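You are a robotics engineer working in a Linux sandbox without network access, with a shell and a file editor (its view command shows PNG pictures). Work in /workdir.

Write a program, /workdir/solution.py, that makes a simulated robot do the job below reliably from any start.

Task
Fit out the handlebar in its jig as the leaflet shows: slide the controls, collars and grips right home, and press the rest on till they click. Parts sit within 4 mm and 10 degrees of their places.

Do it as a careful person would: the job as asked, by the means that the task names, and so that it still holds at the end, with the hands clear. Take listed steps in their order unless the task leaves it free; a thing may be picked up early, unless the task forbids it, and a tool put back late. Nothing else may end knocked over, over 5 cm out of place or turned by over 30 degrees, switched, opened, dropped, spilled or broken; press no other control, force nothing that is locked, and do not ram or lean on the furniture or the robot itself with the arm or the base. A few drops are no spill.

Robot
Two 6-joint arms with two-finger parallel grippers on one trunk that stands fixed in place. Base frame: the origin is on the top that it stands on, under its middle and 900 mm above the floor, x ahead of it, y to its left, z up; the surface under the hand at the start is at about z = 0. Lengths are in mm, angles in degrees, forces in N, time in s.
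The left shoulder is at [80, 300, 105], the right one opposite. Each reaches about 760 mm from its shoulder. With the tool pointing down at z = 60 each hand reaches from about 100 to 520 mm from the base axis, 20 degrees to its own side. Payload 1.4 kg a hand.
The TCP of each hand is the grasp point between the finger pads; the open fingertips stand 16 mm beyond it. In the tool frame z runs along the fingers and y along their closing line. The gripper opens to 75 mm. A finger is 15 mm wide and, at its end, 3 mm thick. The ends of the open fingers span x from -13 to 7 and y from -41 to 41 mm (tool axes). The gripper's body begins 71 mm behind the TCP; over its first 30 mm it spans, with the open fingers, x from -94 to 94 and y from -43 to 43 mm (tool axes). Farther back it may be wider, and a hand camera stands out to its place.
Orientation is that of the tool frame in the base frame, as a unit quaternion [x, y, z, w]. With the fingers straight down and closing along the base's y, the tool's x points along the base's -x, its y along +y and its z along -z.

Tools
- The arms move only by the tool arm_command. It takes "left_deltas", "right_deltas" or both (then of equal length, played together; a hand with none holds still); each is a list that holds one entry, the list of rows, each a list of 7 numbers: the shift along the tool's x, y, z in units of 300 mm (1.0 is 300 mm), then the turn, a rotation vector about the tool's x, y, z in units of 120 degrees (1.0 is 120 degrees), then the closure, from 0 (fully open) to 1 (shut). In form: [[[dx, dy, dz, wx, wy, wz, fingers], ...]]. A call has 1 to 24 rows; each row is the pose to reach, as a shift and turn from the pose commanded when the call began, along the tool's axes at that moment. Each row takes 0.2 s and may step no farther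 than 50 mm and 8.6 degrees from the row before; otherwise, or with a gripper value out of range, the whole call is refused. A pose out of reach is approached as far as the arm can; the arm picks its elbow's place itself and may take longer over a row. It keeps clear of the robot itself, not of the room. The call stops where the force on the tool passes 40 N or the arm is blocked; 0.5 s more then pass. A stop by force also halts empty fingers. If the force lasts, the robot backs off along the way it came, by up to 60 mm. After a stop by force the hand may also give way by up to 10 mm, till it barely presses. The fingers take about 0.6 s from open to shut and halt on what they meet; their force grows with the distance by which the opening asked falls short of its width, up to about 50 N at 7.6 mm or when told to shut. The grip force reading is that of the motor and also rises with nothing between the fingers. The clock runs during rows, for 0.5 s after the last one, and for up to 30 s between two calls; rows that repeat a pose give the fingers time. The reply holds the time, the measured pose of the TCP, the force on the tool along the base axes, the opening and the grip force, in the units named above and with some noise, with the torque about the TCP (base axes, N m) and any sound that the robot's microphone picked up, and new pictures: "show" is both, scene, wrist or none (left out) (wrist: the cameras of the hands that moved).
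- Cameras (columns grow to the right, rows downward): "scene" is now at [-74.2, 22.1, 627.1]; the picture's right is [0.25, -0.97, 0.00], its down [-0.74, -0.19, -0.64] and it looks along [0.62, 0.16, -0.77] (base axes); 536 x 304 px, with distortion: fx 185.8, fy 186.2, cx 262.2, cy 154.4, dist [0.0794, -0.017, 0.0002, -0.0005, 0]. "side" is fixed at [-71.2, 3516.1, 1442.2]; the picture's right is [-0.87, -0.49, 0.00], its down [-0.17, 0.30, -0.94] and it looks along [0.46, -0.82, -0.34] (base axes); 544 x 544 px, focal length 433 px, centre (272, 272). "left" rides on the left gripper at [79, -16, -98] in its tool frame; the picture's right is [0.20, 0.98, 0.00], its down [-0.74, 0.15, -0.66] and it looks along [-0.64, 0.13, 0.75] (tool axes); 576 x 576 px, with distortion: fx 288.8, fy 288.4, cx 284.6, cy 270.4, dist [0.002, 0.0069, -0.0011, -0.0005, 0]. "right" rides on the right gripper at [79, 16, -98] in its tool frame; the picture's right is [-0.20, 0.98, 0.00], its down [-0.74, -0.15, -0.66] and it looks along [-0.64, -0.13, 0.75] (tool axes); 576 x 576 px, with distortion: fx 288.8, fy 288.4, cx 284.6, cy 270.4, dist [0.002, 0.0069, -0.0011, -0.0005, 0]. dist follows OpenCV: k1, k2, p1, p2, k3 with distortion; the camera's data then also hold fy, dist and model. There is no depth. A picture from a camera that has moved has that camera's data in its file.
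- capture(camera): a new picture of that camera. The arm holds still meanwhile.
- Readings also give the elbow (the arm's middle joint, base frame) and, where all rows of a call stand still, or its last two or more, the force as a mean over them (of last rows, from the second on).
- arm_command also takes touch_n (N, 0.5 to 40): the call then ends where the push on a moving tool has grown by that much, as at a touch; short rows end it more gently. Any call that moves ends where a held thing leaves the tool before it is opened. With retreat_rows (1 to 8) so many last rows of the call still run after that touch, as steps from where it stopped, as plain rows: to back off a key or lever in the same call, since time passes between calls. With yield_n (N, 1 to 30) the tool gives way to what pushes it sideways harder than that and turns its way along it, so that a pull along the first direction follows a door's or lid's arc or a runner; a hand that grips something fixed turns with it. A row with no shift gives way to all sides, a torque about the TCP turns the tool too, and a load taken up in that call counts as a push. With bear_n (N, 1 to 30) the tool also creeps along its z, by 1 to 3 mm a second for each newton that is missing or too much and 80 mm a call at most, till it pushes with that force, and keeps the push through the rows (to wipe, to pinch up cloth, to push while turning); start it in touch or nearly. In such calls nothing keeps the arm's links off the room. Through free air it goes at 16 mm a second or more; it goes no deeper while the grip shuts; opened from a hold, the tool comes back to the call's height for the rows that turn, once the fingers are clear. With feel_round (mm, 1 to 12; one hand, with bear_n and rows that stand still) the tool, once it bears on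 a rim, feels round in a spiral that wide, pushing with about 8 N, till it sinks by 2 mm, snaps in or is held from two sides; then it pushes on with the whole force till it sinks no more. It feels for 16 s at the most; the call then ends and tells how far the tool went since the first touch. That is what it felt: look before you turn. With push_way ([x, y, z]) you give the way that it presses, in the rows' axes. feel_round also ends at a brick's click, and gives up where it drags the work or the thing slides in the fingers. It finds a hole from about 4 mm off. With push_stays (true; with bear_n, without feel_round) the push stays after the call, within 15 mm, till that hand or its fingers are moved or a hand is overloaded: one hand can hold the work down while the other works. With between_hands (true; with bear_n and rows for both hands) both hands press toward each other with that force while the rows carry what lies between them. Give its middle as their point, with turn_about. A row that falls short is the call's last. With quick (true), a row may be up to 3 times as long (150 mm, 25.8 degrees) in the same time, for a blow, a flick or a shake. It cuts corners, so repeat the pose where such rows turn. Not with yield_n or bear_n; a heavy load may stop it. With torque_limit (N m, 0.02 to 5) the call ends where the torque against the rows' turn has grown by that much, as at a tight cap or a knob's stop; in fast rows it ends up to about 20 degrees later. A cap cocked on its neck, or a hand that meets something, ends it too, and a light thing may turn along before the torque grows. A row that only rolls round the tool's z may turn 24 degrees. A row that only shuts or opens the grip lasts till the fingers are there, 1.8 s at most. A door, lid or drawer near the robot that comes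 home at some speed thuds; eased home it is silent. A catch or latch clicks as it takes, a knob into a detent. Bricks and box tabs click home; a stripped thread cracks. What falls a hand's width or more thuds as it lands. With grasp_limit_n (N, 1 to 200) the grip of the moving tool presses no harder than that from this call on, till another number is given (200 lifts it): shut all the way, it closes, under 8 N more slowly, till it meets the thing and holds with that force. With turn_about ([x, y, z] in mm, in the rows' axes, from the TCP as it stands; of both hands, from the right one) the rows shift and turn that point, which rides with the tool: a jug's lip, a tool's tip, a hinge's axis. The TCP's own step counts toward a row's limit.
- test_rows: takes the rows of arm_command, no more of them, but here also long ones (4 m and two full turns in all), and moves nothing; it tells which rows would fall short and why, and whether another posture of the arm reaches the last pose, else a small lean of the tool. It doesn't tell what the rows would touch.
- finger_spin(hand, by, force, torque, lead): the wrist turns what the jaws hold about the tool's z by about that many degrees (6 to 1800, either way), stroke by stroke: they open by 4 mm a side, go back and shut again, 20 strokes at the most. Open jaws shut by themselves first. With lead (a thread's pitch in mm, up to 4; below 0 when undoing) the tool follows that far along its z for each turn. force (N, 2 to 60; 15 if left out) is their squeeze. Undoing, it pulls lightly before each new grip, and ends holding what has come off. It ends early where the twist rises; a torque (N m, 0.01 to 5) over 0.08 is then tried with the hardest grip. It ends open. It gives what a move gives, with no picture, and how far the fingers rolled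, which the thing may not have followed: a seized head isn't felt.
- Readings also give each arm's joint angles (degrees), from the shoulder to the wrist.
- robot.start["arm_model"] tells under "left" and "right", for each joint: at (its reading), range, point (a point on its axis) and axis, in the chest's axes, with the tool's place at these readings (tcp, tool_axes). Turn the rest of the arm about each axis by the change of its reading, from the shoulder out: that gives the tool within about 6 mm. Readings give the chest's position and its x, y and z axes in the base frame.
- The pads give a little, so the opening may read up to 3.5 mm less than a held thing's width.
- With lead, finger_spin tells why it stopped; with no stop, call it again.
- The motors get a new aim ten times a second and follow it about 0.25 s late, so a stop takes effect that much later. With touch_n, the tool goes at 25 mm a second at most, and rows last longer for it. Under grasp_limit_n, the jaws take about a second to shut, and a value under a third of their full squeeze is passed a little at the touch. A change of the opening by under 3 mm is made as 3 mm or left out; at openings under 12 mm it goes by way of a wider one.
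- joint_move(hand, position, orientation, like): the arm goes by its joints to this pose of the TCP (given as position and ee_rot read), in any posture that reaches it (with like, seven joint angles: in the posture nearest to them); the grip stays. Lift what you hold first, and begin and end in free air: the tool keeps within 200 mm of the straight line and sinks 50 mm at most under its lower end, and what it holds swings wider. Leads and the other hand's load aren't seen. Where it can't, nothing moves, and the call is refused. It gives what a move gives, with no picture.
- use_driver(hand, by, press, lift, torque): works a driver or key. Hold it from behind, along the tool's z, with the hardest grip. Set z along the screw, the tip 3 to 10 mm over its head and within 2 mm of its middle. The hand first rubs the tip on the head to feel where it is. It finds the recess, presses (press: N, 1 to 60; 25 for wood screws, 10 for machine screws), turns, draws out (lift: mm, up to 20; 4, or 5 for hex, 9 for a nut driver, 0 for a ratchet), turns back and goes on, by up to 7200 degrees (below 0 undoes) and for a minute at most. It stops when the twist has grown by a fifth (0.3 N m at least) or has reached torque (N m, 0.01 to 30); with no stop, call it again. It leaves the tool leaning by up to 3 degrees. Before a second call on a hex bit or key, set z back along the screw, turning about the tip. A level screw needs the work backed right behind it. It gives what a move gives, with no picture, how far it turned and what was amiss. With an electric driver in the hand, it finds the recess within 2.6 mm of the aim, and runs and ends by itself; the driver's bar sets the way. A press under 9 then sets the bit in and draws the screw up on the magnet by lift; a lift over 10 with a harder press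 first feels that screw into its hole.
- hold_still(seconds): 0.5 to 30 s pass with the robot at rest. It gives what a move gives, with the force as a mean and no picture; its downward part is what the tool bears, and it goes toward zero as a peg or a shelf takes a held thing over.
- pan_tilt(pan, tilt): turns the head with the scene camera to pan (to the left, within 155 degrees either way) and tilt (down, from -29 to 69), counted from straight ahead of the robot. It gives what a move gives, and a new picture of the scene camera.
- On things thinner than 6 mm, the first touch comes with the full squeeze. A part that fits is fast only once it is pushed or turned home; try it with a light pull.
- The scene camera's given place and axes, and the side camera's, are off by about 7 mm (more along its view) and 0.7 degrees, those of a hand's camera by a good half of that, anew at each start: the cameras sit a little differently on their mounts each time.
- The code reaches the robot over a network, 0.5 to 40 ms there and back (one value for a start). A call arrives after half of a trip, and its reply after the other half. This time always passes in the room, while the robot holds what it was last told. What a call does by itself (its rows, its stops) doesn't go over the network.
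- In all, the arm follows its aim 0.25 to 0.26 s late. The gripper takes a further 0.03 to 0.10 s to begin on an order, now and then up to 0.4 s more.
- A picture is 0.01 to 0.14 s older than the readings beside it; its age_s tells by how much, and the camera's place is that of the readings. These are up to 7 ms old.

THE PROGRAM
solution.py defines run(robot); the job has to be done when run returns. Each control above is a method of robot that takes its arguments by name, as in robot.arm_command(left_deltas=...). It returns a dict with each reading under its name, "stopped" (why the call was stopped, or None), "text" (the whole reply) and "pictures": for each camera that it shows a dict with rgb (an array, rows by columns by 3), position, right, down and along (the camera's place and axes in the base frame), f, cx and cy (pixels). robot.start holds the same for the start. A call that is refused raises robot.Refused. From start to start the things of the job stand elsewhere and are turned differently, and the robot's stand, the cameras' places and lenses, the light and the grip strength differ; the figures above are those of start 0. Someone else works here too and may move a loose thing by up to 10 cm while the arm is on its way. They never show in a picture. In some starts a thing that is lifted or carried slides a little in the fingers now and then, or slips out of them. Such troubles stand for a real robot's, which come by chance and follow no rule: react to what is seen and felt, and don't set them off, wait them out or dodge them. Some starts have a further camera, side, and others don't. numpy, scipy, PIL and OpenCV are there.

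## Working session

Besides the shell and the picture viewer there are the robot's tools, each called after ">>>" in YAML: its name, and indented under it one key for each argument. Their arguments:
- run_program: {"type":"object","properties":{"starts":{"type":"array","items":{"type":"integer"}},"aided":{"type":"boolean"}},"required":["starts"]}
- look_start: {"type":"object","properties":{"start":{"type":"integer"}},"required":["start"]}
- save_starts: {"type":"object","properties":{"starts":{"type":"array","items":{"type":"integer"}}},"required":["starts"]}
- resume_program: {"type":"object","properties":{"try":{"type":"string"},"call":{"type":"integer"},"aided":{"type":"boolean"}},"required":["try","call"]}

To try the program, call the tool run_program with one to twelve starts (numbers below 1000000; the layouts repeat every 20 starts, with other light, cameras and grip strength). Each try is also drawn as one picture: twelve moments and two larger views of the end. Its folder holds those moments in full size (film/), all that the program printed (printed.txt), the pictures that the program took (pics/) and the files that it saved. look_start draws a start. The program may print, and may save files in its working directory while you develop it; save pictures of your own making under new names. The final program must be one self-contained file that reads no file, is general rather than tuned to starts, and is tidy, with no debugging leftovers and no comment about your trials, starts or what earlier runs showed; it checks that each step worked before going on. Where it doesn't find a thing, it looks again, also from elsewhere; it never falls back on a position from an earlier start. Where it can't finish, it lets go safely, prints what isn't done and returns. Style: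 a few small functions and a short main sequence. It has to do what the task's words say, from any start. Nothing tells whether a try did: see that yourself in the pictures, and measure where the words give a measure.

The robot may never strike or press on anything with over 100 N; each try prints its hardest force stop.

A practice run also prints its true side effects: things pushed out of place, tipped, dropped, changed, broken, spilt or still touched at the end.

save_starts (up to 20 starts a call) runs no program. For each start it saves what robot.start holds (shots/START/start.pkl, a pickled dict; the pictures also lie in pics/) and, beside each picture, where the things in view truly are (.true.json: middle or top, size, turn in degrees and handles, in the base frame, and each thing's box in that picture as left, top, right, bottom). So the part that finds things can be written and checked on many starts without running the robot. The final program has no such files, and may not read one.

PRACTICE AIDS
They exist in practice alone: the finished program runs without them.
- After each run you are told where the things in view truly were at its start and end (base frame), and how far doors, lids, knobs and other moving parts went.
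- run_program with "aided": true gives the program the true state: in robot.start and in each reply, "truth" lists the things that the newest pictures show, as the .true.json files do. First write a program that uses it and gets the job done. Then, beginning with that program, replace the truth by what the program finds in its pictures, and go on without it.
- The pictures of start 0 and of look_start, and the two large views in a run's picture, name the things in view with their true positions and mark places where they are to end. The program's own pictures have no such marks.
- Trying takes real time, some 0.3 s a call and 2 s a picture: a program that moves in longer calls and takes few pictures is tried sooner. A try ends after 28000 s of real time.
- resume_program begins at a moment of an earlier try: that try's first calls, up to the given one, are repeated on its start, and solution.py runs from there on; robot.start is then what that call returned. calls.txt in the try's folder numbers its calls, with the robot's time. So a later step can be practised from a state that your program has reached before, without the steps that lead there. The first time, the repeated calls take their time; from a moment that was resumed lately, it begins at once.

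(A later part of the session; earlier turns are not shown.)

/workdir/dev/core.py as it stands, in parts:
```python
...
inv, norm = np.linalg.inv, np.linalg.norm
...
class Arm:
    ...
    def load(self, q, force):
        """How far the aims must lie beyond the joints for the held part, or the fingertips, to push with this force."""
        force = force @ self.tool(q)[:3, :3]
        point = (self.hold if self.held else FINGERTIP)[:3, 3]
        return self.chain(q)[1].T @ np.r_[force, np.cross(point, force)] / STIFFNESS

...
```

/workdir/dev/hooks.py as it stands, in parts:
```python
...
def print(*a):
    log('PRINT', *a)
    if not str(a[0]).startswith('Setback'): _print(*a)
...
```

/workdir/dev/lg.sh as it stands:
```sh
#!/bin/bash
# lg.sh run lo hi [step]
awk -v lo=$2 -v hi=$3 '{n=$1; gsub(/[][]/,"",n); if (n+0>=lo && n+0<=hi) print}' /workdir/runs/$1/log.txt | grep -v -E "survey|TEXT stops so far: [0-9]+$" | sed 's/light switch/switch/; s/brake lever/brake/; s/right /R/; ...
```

```bash
cd /workdir; for s in 32 34 39 40 44 45 46 47 48 49 50 51; do echo "== $s: $(grep -E 'PRINT' runs/017_start$s/log.txt | sed -E 's/PRINT Setback: the //; s/\.$//; s/ is not / not /' | awk '{k=$0; sub(/^\[[0-9]+\] /,"",k); if (k==p) n++; else {if (n) printf " x%d", n+1; n=0; printf "; %s", $0}; p=k} END{if (n) printf " x%d", n+1}' | cut -c1-600)"; done; python dev/t31.py 017
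```

```text
== 32: ; [27] hand met something on its way; [224] hand was stopped x2; [598] left signal does not go on x3; [825] hand met something on its way; [934] left signal does not go on; [1015] hand met something on its way; [1021] PRINT Giving up: the hand met something on its way; [1021] PRINT Not fitted: left signal
== 34: ; [214] hand was stopped x2; [330] PRINT Setback: there is no room to take the left end cap x2; [646] PRINT All parts are fitted
== 39: ; [212] hand was stopped x8; [363] hand met something on its way x2; [676] left signal does not go on; [721] brake lever not home x6; [819] PRINT Not fitted: brake lever
== 40: ; [203] hand was stopped x2; [606] PRINT All parts are fitted
== 44: ; [229] hand was stopped x2; [520] left signal not home; [532] fingers missed the left signal; [593] left signal does not go on x2; [692] left signal not home; [699] left signal not where it was; [707] PRINT Not fitted: left signal
== 45: ; [202] hand was stopped x2; [562] left signal does not go on x6; [877] PRINT Not fitted: left signal
== 46: ; [314] display not where it was; [361] hand met something on its way x5; [404] PRINT Not fitted: display, cover, key, lamp, right signal, left signal
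== 47: ; [128] hand was stopped; [169] PRINT The brake lever not to be found; [177] PRINT Not fitted: brake lever, right collar, left collar, right grip, left grip, right end cap, left end cap, display, cover, key, lamp, right signal, left signal
== 48: ; [209] hand was stopped x3; [585] left signal does not go on; [669] PRINT All parts are fitted
== 49: ; [67] fingers missed the bell; [132] brake lever not where it was; [255] hand was stopped x2; [661] PRINT All parts are fitted
== 50: ; [111] brake lever not where it was; [225] hand was stopped x2; [340] left grip does not go on; [363] left grip not home; [447] right end cap does not go on; [451] hand met something on its way; [547] right end cap does not go on x2; [637] hand met something on its way; [724] right end cap does not go on; [745] PRINT Not fitted: right end cap, left end cap, display, cover, key, lamp, right signal, left signal
== 51: ; [207] hand was stopped; [285] hand met something on its way; [437] key not home x6; [678] PRINT Not fitted: key, lamp, right signal, left signal
light switch  tries 1 1 1 1 1 1 1 1 1 1 1 1    d -0.5  1.1 -0.5 sd  0.4  1.1  0.6 | pick -0.2  1.8  0.5 sd  1.3  1.7  0.7 
bell          tries 1 1 1 1 1 1 1 1 1 1 1 1    d -0.5 -0.3 -0.7 sd  0.4  0.5  0.6 | pick -0.1 -1.1  0.0 sd  0.7  1.0  0.4 
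throttle      tries 1 1 1 1 1 1 1 1 1 1 1 1    d -0.8  0.1  0.2 sd  0.5  0.8  0.5 | pick  1.8 -0.3  0.4 sd  1.2  1.9  0.6 
brake lever   tries 1 1 1 1 1 1 1 1 1 1 1      d -0.3  0.6  1.2 sd  1.0  0.6  0.5 | pick  0.8  0.6 -0.4 sd  0.7  0.9  0.4 
right collar  tries 1 1 1 1 1 1 1 1 1 1 1      d -0.1  0.0  0.3 sd  0.9  0.5  0.5 | pick  0.1  1.8  0.4 sd  1.1  0.7  0.7 
left collar   tries 1 1 1 1 1 1 1 1 1 1 1      d -1.2  0.3  0.3 sd  1.2  0.9  0.5 | pick -0.5 -0.8 -0.1 sd  0.5  0.7  0.4 
right grip    tries 1 1 1 1 1 1 1 1 1 1 1      d -0.2 -0.4  1.3 sd  0.7  0.9  0.6 | pick  0.5  0.5 -0.8 sd  1.2  1.8  0.8 30.4 30.4 30.4 30.7 30.4 30.5 30.4 30.7 30.5 30.2 30.7
left grip     tries 1 1 1 1 1 1 1 1 1 7 1      d -1.4  0.1  0.6 sd  0.8  0.5  0.8 | pick -1.3  0.0 -0.4 sd  1.0  1.0  0.5 30.2 30.6 30.4 30.7 30.6 30.5 30.4 30.7 30.2 30.5 30.4
right end cap tries 1 3 1 1 1 1 1 2 1 24 1     d  0.3 -1.1  0.3 sd  0.8  2.0  0.7 | pick -0.6  0.2 -0.6 sd  1.3  3.0  0.5 
left end cap  tries 1 1 1 1 1 1 1 1 1 1        d -1.4  0.9  0.6 sd  0.2  0.7  0.4 | pick -1.1 -0.1  0.3 sd  0.4  0.7  0.4 
display       tries 1 1 1 1 1 1 1 1 1          d  0.3  0.2 -0.6 sd  1.3  1.0  0.5 | pick  0.5  1.5  0.6 sd  0.6  0.4  0.5 
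cover         tries 1 1 1 1 1 1 1 2 1          d -0.3  0.1  0.6 sd  1.2  0.5  0.8 | pick -2.5  1.8  0.2 sd  0.8  0.9  0.8 
key           tries 1 1 2 5 1 2 1 1 9          d -2.7  0.6  1.6 sd  1.2  0.6  0.7 | pick -1.4  0.8  0.7 sd  1.1  1.2  0.3 
lamp          tries 1 6 1 1 1 1 1 3            d  0.6  1.1 -0.1 sd  1.0  0.9  0.8 | pick -0.4  0.6  0.3 sd  0.9  0.8  0.3 
right signal  tries 1 1 2 1 1 1 1 1            d -0.3 -0.2  0.4 sd  0.9  0.5  0.5 | pick  0.3  1.3  0.8 sd  0.9  1.5  0.4 
left signal   tries 34 3 7 2 17 36 11 6        d -0.6 -1.1  0.9 sd  1.2  1.4  0.8 | pick -1.2  0.2  1.4 sd  1.0  1.4  0.1 
```

```bash
cd /workdir; W=230 dev/lg.sh 017_start40 186 232 | grep -v "TEXT joint F"; echo; W=230 dev/lg.sh 017_start39 205 300 | grep -v -E "TEXT joint F|SETBACK|>>" | head -40
```

```text
[186] held Lcollar q j70 76 79 rel [-0.2 87.7 0.5 -1.4 0.1 0.2] tcp [0.1 9.4 11.5] f [1.7 1.6 0.8] op 30.6 d [-0.8 0.3 1.6] 67 t 91
[188] held Lcollar q j75 78 79 rel [-0.3 37.2 0.4 -1. 0.6 0.4] tcp [0.3 9.4 11.6] f [3.2 1.4 -0.2] op 30.6 d [0.3 -1.2 1.6] 55 t 91
[190] held Lcollar q j80 80 85 rel [-0.3 -0.3 0.5 0.1 -0.1 -0.5] tcp [0.2 9.5 11.3] f [0.4 4.9 -1.2] op 30.6 d [0.2 -0.7 1.5] -64 t 90
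[190] >> let_go
[195] seen Lcollar q j81 70 rel [-0.4 1.6 -0.2 -0.2 -0.3 -2.4] tcp [-1.7 15.1 50.2] f [-1.3 0.3 -1.4] op 41.4 d [0.3 -1.6 -0.8] 0 t 90
[196] >> pick
[196] PLAN Rgrip right t 400.9 lean 20 [91, 90] 32.6
[198] seen Rgrip q 95 rel [133.9 -170.8 -64. -0. -0. 0.1] tcp [8. 6.3 37.7] f [-2.6 0.1 -1.1] op 48.5 d [-1.9 -1.2 -2. ] -180 t 90
[201] seen Rgrip q 88 rel [133.6 -171.3 -64.1 -0. 0. -0.1] tcp [-0.7 4.4 9.2] f [-0.6 -0.3 1.4] op 48.5 d [-1.6 -0.7 -1.9] -180 t 90
[202] TEXT arm_c stopped in row 2 (Rhand): the held thing Lthe tool; the commanded pose is now the measured one F [0.4, 0.0, 1.3] [-0.2, 0.5, 1.1]
[203] SETBACK in pick the hand was stopped
[203] PRINT Setback: the hand was stopped.
[203] >> recover
[206] >> pick
[206] PLAN Rgrip right t 417.5 lean 20 [90, 90] 32.6
[208] seen Rgrip q 94 rel [133.5 -170.5 -64.4 -0. -0.1 0.1] tcp [-0.7 5.8 39.8] f [-0.1 -0.8 1.9] op 49.0 d [-1.5 -1.5 -1.6] -180 t 90
[210] seen Rgrip q 89 rel [133.7 -171.8 -64.1 -0. 0. -0. ] tcp [-0.2 4.5 8.9] f [1.1 -0.3 1.1] op 49.0 d [-1.7 -0.2 -1.9] -180 t 90
[213] held Rgrip q 72 82 rel [133.9 -173.1 -33.8 0.1 0.1 -0.4] tcp [0. 4.1 8.4] f [0.1 1.1 -1.8] op 30.7 d [-0.9 2.1 -1.2] 151 t 90
[215] held Rgrip q j76 79 84 rel [-1.7 -123.7 -0.9 0.4 -0. 0.6] tcp [-0.1 4.3 8.6] f [2.2 -1. -0.7] op 30.7 d [-0.3 -0.3 -0.1] 64 t 90
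[215] >> thread
[217] held Rgrip q j75 84 86 rel [-1.8 -113.2 -2.7 -0.1 0.9 0.1] tcp [0. 4.4 8.7] f [-2.5 -1.4 -2.1] op 30.7 d [-0.2 -0.8 0.7] -151 t 90
[219] held Rgrip q j74 84 86 rel [-1.4 -113.3 -2.2 -0.1 0.6 0. ] tcp [0.1 4.5 8.8] f [-0.7 0.3 -1. ] op 30.7 d [-0.6 0.3 0.2] -53 t 90
[221] held Rgrip q j74 85 82 rel [-0.5 -113.4 -2. -0.1 0.4 0. ] tcp [0.2 4.5 8.9] f [1. 0.5 -0.2] op 30.7 d [-0.5 -0.6 1. ] -32 t 90
[223] held Rgrip q j74 83 83 rel [-0.5 -112.7 0.3 -0. -0. 0.1] tcp [0.2 4.5 8.9] f [0.8 0. 0.1] op 30.7 d [-0.5 -0.3 0.7] -9 t 90
[225] held Rgrip q j76 88 87 rel [0.9 -96.2 0.2 1.4 -0.2 0.3] tcp [0.1 4.4 8.8] f [-0.1 0.4 -0.1] op 32.2 d [0.1 0.2 0.8] 46 t 91
[225] >> slide
[227] held Rgrip q j75 88 87 rel [0.1 -75.5 0.6 1.6 -0. 0.5] tcp [0.1 4.4 8.7] f [-2.6 -2.4 -2.6] op 32.2 d [-0.1 -0.5 1.4] 57 t 91
[229] held Rgrip q j77 85 85 rel [-0.3 -27.7 0.9 0.7 -0.1 0.1] tcp [0. 4.3 8.6] f [-2.2 -3.3 -1.7] op 32.2 d [0.3 0.7 1.1] 22 t 90
[231] held Rgrip q j80 86 87 rel [-0.3 -0. 0.8 -0.2 -0.1 0.1] tcp [0.1 4.2 8.7] f [-0.4 -4.3 -0.1] op 32.2 d [0.3 1. 2.2] -29 t 89
[231] >> let_go

[205] seen Rgrip q 88 rel [132.3 -167.9 -65.5 0.1 -0. 0.3] tcp [2.6 5.7 39.2] f [-2.7 -0.7 -0.2] op 48.6 d [-0.3 -4.1 -0.5] -180 t 90
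[208] seen Rgrip q 73 rel [131.7 -169. -65.2 -0. 0. 0.1] tcp [-2.7 2.9 9.4] f [0.4 -2. 1.3] op 48.6 d [0.3 -3. -0.8] -180 t 90
[210] seen Rgrip q 77 rel [131.9 -171.1 -64.7 -0.1 -0. -0. ] tcp [-0.2 3.3 7.2] f [3.8 1.5 -0.5] op 48.6 d [0.1 -0.9 -1.3] -180 t 90
[211] TEXT arm_c stopped in row 3 (Rhand): the held thing Lthe tool; the commanded pose is now the measured one F [0.5, 0.0, 0.0] [-0.4, -0.2, 0.4]
[212] TEXT joint stopped (Rhand): the held thing Lthe tool; the commanded pose is now the measured one F [0.3, 0.5, 0.5] [0.6, 0.0, 0.4]
[212] PRINT Setback: the hand was stopped.
[215] PLAN Rgrip right t 440.9 lean 20 [90, 90] 32.6
[217] seen Rgrip q 87 rel [132.1 -168. -65.3 -0. -0. 0.3] tcp [-0.8 8.3 40.4] f [1.2 -0.3 0.8] op 48.3 d [-0.1 -4. -0.7] -180 t 90
[220] seen Rgrip q 77 rel [131.5 -169.1 -65.3 -0.1 -0. 0.2] tcp [-1.2 4.4 9.4] f [0.1 0.1 2. ] op 48.3 d [0.5 -2.9 -0.7] -180 t 90
[221] TEXT arm_c stopped in row 1 (Rhand): the held thing Lthe tool; the commanded pose is now the measured one F [-0.2, -0.2, -0.5] [0.4, 0.5, 1.6]
[222] PRINT Setback: the hand was stopped.
[225] PLAN Rgrip right t 455.1 lean 20 [90, 90] 32.6
[227] seen Rgrip q 90 rel [131.4 -168.3 -66.2 0. 0. 0.1] tcp [0.1 4.4 40.3] f [0.5 -1. 1.2] op 48.3 d [0.6 -3.7 0.2] -180 t 90
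[229] seen Rgrip q 76 rel [131.4 -169.6 -65.3 -0.1 0. -0.1] tcp [-0.3 3.9 7.9] f [0.1 -0.5 1.6] op 48.3 d [0.6 -2.4 -0.7] -180 t 90
[230] TEXT arm_c stopped in row 2 (Rhand): the held thing Lthe tool; the commanded pose is now the measured one F [-0.1, -0.4, -0.1] [0.2, 0.7, 1.0]
[231] PRINT Setback: the hand was stopped.
[234] PLAN Rgrip right t 467.9 lean 20 [90, 90] 32.6
[236] seen Rgrip q 84 rel [132.1 -168.4 -65.2 -0. -0. -0. ] tcp [1.5 7.1 39.5] f [2.8 -0.3 0.5] op 48.6 d [-0.1 -3.6 -0.8] -180 t 90
[239] seen Rgrip q 76 rel [131.4 -169.6 -65.4 -0.1 -0. -0.1] tcp [-0.5 2.7 7.2] f [-0.9 -0.8 1. ] op 48.6 d [0.6 -2.4 -0.6] -180 t 90
[241] seen Rgrip q 79 rel [132.1 -171.1 -64.1 -0.1 -0. -0.1] tcp [0.9 3.1 7.7] f [-0.1 0.3 -1.8] op 48.6 d [-0.1 -0.9 -1.9] -180 t 90
[243] seen Rgrip q 75 rel [132. -170.8 -64.8 -0.1 0. -0.2] tcp [-1.1 4.1 9.1] f [0.1 0.3 -0.6] op 48.6 d [0. -1.2 -1.2] -180 t 90
[244] TEXT arm_c stopped in row 2 (Rhand): the held thing Lthe tool; the commanded pose is now the measured one F [-0.1, -0.9, -0.5] [-0.3, -1.0, -0.2]
[245] PRINT Setback: the hand was stopped.
[248] PLAN Rgrip right t 489.5 lean 20 [90, 90] 32.6
[250] seen Rgrip q 86 rel [131.6 -168.4 -66.1 0. 0. 0.1] tcp [0.6 8.1 39.4] f [0.5 0. 1.1] op 48.6 d [0.4 -3.6 0.1] -180 t 90
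[253] seen Rgrip q 77 rel [131.4 -169.3 -65.2 -0.1 0. 0.1] tcp [0.5 4.4 7.1] f [0.1 -0.3 0.7] op 48.6 d [0.6 -2.7 -0.8] -180 t 90
[256] held Rgrip q 72 78 rel [129.3 -170.9 -33.9 -0.1 0.4 -0.1] tcp [0. 4.2 6.9] f [-0.3 0.1 -1.6] op 30.4 d [0.7 -1.1 -2.1] -177 t 90
[258] held Rgrip q j66 67 71 rel [-0.4 -125. 1.4 0.1 -0.2 0.2] tcp [0. 4.3 7. ] f [2.6 0.1 0.2] op 30.4 d [-0.6 -1. 1.6] -24 t 90
[260] held Rgrip q j68 73 68 rel [-1.2 -112.8 -1.6 -0. 0.3 0.3] tcp [0. 4.5 7.1] f [-1.2 -1.5 -1.7] op 30.4 d [-0.8 -1.2 1.6] -127 t 90
[262] held Rgrip q j68 73 71 rel [-0.9 -113.6 -1.3 -0.3 0.3 -0.2] tcp [0.1 4.6 7.2] f [1.8 0.7 -0.6] op 30.4 d [-1.1 -1.4 2.3] -109 t 89
[264] held Rgrip q j65 72 72 rel [-0.2 -114. -1. -0.2 0.1 -0.1] tcp [0.1 4.6 7.2] f [0.1 0.2 -0.1] op 30.4 d [-0.8 -1. 2. ] -86 t 89
[266] held Rgrip q j66 69 68 rel [0.6 -95.4 -0.1 1.5 0. 0.3] tcp [0.1 4.5 7.2] f [-0.5 0. -0.8] op 32.3 d [-0.6 -0.6 2.1] 73 t 91
[268] held Rgrip q 75 76 rel [-0.5 -43.2 0. 0.8 -0.2 0.5] tcp [0.1 4.4 7.1] f [-1.5 -3.4 -2.9] op 32.3 d [0.5 -0.8 2. ] 35 t 90
[270] held Rgrip q j75 84 85 rel [-0.5 0.3 1.6 0.5 0.3 0.3] tcp [-0. 4.6 6.5] f [1.2 -5.2 0.7] op 32.3 d [0.5 0.7 1.4] -63 t 89
[275] seen Rgrip q j48 j56 92 rel [-0.6 -1.2 1.7 1. 0.4 0.5] tcp [3. 7.4 49.8] f [-1. 0.3 -1.9] op 42.2 d [0.6 1.2 -2.7] 0 t 90
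[276] PLAN Lgrip left t 545.4 lean 20 [-90, -90] 32.6
[278] seen Lgrip q 82 rel [132.4 136.1 -66.1 0. 0. -0.1] tcp [-1. -3.5 33.8] f [-3.4 -1.9 -0.4] op 48.6 d [-0.4 -0.1 1.1] 180 t 90
[280] seen Lgrip q 82 rel [132. 136.3 -66.2 0.1 0. -0.2] tcp [-1. -1.7 37. ] f [0.2 -2. -2.3] op 48.6 d [-0. -0.3 1.2] 180 t 90
[283] seen Lgrip q 72 rel [132.5 137.1 -66. -0. -0. -0.1] tcp [0. 0.9 3.9] f [0.2 0. 1.3] op 48.6 d [-0.5 -1.1 1. ] 180 t 90
[285] seen Lgrip q 70 rel [132.5 136.6 -65.3 0.2 0. -0.1] tcp [-0.6 2.4 6.4] f [-1.6 -0.3 -1.6] op 48.6 d [-0.5 -0.6 0.3] 180 t 90
```

```bash
cd /workdir; python - <<'E'
import pickle,glob
for d in sorted(glob.glob('runs/017_*/rec.pkl')):
    rec=pickle.load(open(d,'rb'))['rec']; out=[]
    for i,(n,k,r) in enumerate(rec):
        if 'held thing' in r['text']:
            side='left' if '(left' in r['text'] else 'right'
            out.append('%d%s%s op %.1f>%.1f>%.1f F %.1f>%.1f'%(i+1,n[0],side[0],rec[i-1][2][side+'_opening'],r[side+'_opening'],rec[i+1][2][side+'_opening'],r[side+'_gripper_force'],rec[i+1][2][side+'_gripper_force']))
    print(d[14:16],'; '.join(out))
E
W=200 dev/lg.sh 017_start50 280 372 | grep -v -E "TEXT joint F|SETBACK" | cut -c1-150 | awk 'NR<16 || NR>42'
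```

```text
32 223ar op 48.5>29.8>29.8 F 4.3>4.4; 266al op 48.5>29.6>29.6 F 4.5>4.6
34 213ar op 48.4>29.7>29.7 F 5.8>5.9; 256al op 48.4>29.9>29.9 F 5.2>5.3
39 211ar op 48.6>30.4>30.0 F 3.6>3.6; 212jr op 30.4>30.0>30.0 F 3.6>3.4; 221ar op 48.3>29.3>29.3 F 5.8>6.6; 230ar op 48.3>29.6>29.6 F 5.9>5.2; 244ar op 48.6>29.6>29.6 F 4.5>5.2; 288al op 48.6>29.6>29.6 F 4.8>4.9; 302al op 48.6>29.3>29.3 F 5.3>5.8; 313al op 48.3>29.3>29.3 F 5.9>6.0; 323al op 48.3>29.6>29.6 F 5.0>5.5
40 202ar op 48.5>30.1>30.1 F 4.6>4.3; 245al op 48.5>30.1>30.1 F 3.9>4.1
44 228al op 48.5>29.6>29.6 F 7.4>7.4
45 201ar op 48.5>30.0>30.0 F 5.8>6.2; 210ar op 49.0>30.0>30.0 F 6.1>6.1
46 
47 127al op 58.8>0.0>0.0 F 42.2>42.3
48 208ar op 48.4>30.1>30.1 F 4.8>4.9; 252al op 48.4>29.4>29.4 F 6.0>6.0; 266al op 48.4>29.8>29.8 F 5.2>5.0
49 254ar op 48.4>30.0>30.0 F 4.2>4.3; 294al op 48.4>29.7>29.7 F 5.3>5.0
50 224ar op 48.4>29.4>29.4 F 5.8>5.5; 234ar op 48.4>29.7>29.7 F 5.9>5.6
51 206ar op 48.4>29.9>29.9 F 5.7>6.3
[281] seen Lgrip q 75 rel [135.8 134.6 -64.1 -0.1 -0. -0.6] tcp [-0.3 2.4 6.2] f [0.6 -0.1 -0.3] op 48.7 d [-3.8 1.4 -0.9] 180 t 90
[284] held Lgrip q 74 80 rel [134.7 134. -33.2 0.2 0.4 -0.9] tcp [0. 2.4 6.7] f [-0.3 -0.6 -3.2] op 30.5 d [-3.7 2. -2.8] 17 t 90
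[286] held Lgrip q 77 78 rel [0.2 126.4 -1.5 -0.3 -0.1 -0.4] tcp [-0. 2.6 6.8] f [2. 0.2 2.3] op 30.5 d [-2.2 -0.4 0.5] 141 t 91
[286] >> thread
[288] held Lgrip q 76 79 rel [-0.4 114.3 -1.7 -0.3 0.1 0.1] tcp [-0.1 2.7 6.9] f [1.5 0.7 1.1] op 30.5 d [-3.6 0.7 0.7] 137 t 90
[290] held Lgrip q 83 81 rel [-0.5 105.4 -0.9 -0.2 -0.1 0.3] tcp [-0.2 2.4 7.3] f [1.3 3.9 0.6] op 30.5 d [-2.5 1.6 0.9] 177 t 90
[290] >> thread
[292] held Lgrip q 82 82 rel [-2.5 111.9 2.7 -0.2 0. -0.4] tcp [-0.2 2.5 7.3] f [-1.6 -0.6 -1.9] op 30.5 d [-3.5 0.1 1.3] 159 t 90
[294] held Lgrip q 80 80 rel [-1.6 112.2 2.1 -0.1 0.2 0. ] tcp [-0.2 2.5 7.4] f [-1. -1.1 0.3] op 30.5 d [-3.4 0.8 0.9] 164 t 90
[296] held Lgrip q 82 83 rel [-0.2 113.5 2.6 -0.2 0.1 -0. ] tcp [-0.2 2.5 7.4] f [0.3 -0.9 -1.4] op 30.5 d [-3.8 0.5 0.4] 164 t 90
[300] held Lgrip q 64 78 rel [0.8 105.4 -3.1 -4.4 0.5 -0.3] tcp [-0.8 -0.2 9.9] f [0.5 3.5 0.2] op 30.5 d [-3.8 3.6 3.1] 101 t 95
[300] >> thread
[302] held Lgrip q 72 82 rel [2.3 111. 3.3 -0.4 -0. 0.3] tcp [-0.7 -0.3 9.6] f [-0.1 1.2 -2.2] op 30.5 d [-4.3 1. 2.7] 135 t 91
[304] held Lgrip q 68 78 rel [1.6 111.9 2.4 -0.4 0. -0. ] tcp [-0.7 -0.4 9.2] f [-0.8 0. -1.5] op 30.5 d [-4.6 1.1 2.6] 146 t 91
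[309] held Lgrip q 70 84 rel [0.2 105.9 -1.7 -3.6 0.4 -0.4] tcp [-0.8 -2.8 10.6] f [0.7 3.4 0.2] op 30.5 d [-4.2 2.1 3.7] 107 t 95
[363] PRINT Setback: the Lgrip is not home.
[363] >> recover
[366] >> pick
[366] PLAN Lgrip left t 759.8 lean 20 [-90, -90] 32.6
[368] seen Lgrip q j69 94 rel [-0.2 -0.1 -0.4 0.2 -0. -0.2] tcp [1.1 7.8 41.6] f [1. -1. 1.6] op 48.2 d [-1.8 -4.9 -0.6] 177 t 90
[371] seen Lgrip q j61 92 rel [-0.2 -0.2 -1. 0.4 0.2 -0.3] tcp [-0.3 6.5 9.6] f [2.2 0.2 1.1] op 48.2 d [-1.8 -4.8 0. ] 177 t 90
```

```bash
cd /workdir; cat > dev/t39.py <<'E'
# moves of parts resting on the board (truth), to see when the board slid or a part was moved
import pickle,glob,sys,numpy as np
for d in sorted(glob.glob(f'/workdir/runs/{sys.argv[1]}*/rec.pkl')):
    rec=pickle.load(open(d,'rb'))['rec']; last={}; out=[]
    for i,(n,k,r) in enumerate(rec):
        ch=[]
        for t in r.get('truth') or []:
            key=t.get('body') or t.get('id') or t['name']; c=np.array(t['centre'])
            if i==2 and len(sys.argv)>2: print(t)
            near=min((p for p in last.get(key,[])),key=lambda p:np.linalg.norm(p-c),default=None)
            last.setdefault(key,[]).append(c)
            if near is not None and np.linalg.norm(near-c)>2.2 and abs(near[2]-c[2])<1.5 and np.linalg.norm(near-c)<130 and c[2]<45: ch.append('%s%s'%(key.split()[-1][:4],(c-near)[:2].astype(int)))
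        if ch: out.append(f'{i+1}:'+','.join(ch[:2])+('+%d'%(len(ch)-2) if len(ch)>2 else ''))
    print(d.split('/')[3],' '.join(out)[:420])
E
python dev/t39.py 017_start50 x | head -2;  python dev/t39.py 017
```

```text
{'name': 'brass bell', 'centre': [374.0, 212.0, 42.0], 'size': [38.0, 46.0, 61.0], 'yaw': -90.0, 'tilt': 0, 'foot_top_z': [12.0, 73.0]}
{'name': 'hand brake lever', 'centre': [309.0, 340.0, 33.0], 'size': [113.0, 69.0, 42.0], 'yaw': -90.0, 'tilt': 0, 'foot_top_z': [12.0, 54.0]}
017_start32 1:sign[52  0] 1020:sign[ 21 -11]
017_start34 1:sign[52  0] 297:disp[-2 -1],cove[-4  0]+4
017_start39 1:sign[52  0] 368:cap[3 0],sign[-2 -1] 425:disp[ 2 -1] 453:cove[-1 30]
017_start40 1:sign[52  0]
017_start44 1:sign[52  0] 38:hub[-60 -90] 72:bear[-60 -90] 689:sign[5 5]
017_start45 1:sign[52  0] 348:disp[3 0]
017_start46 1:sign[52  0] 313:disp[-57  20]
017_start47 1:sign[52  0] 60:hub[-60 -90] 118:bear[-60 -90]
017_start48 1:sign[52  0]
017_start49 1:sign[52  0] 80:hub[-60 -90] 90:bear[-60 -90] 159:leve[-3  0]
017_start50 1:sign[52  0] 355:cap[-3 -5],cap[ 0 -5]+6 450:cap[-3 -8],disp[ -6 -10]+1 640:sign[  2 -37] 733:cap[-3  2]
017_start51 1:sign[52  0] 288:sign[-3  0],sign[-3  0]
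```

```bash
cd /workdir; ls; wc -l src/*
```

```text
__pycache__
dev
mk.sh
pics
runs
shots
solution.py
src
start0
  178 src/a_geometry.py
  168 src/b_things.py
  109 src/c_picture.py
  223 src/d_arm.py
  131 src/e_looking.py
  287 src/f_job.py
   68 src/g_main.py
 1164 total
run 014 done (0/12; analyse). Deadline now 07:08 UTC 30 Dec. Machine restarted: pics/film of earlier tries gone
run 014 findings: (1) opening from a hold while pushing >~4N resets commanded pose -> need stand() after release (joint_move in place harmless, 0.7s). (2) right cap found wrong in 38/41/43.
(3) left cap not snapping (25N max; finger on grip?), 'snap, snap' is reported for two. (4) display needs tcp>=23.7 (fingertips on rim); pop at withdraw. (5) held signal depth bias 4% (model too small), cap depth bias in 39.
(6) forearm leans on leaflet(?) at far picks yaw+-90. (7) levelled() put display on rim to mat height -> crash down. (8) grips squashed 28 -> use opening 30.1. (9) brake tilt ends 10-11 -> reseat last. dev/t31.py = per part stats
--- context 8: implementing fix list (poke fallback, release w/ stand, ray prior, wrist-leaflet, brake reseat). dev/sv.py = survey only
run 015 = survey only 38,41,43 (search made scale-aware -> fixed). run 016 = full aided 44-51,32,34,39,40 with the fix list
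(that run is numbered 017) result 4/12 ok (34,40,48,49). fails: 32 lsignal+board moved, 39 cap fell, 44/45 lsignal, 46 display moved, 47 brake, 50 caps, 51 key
```

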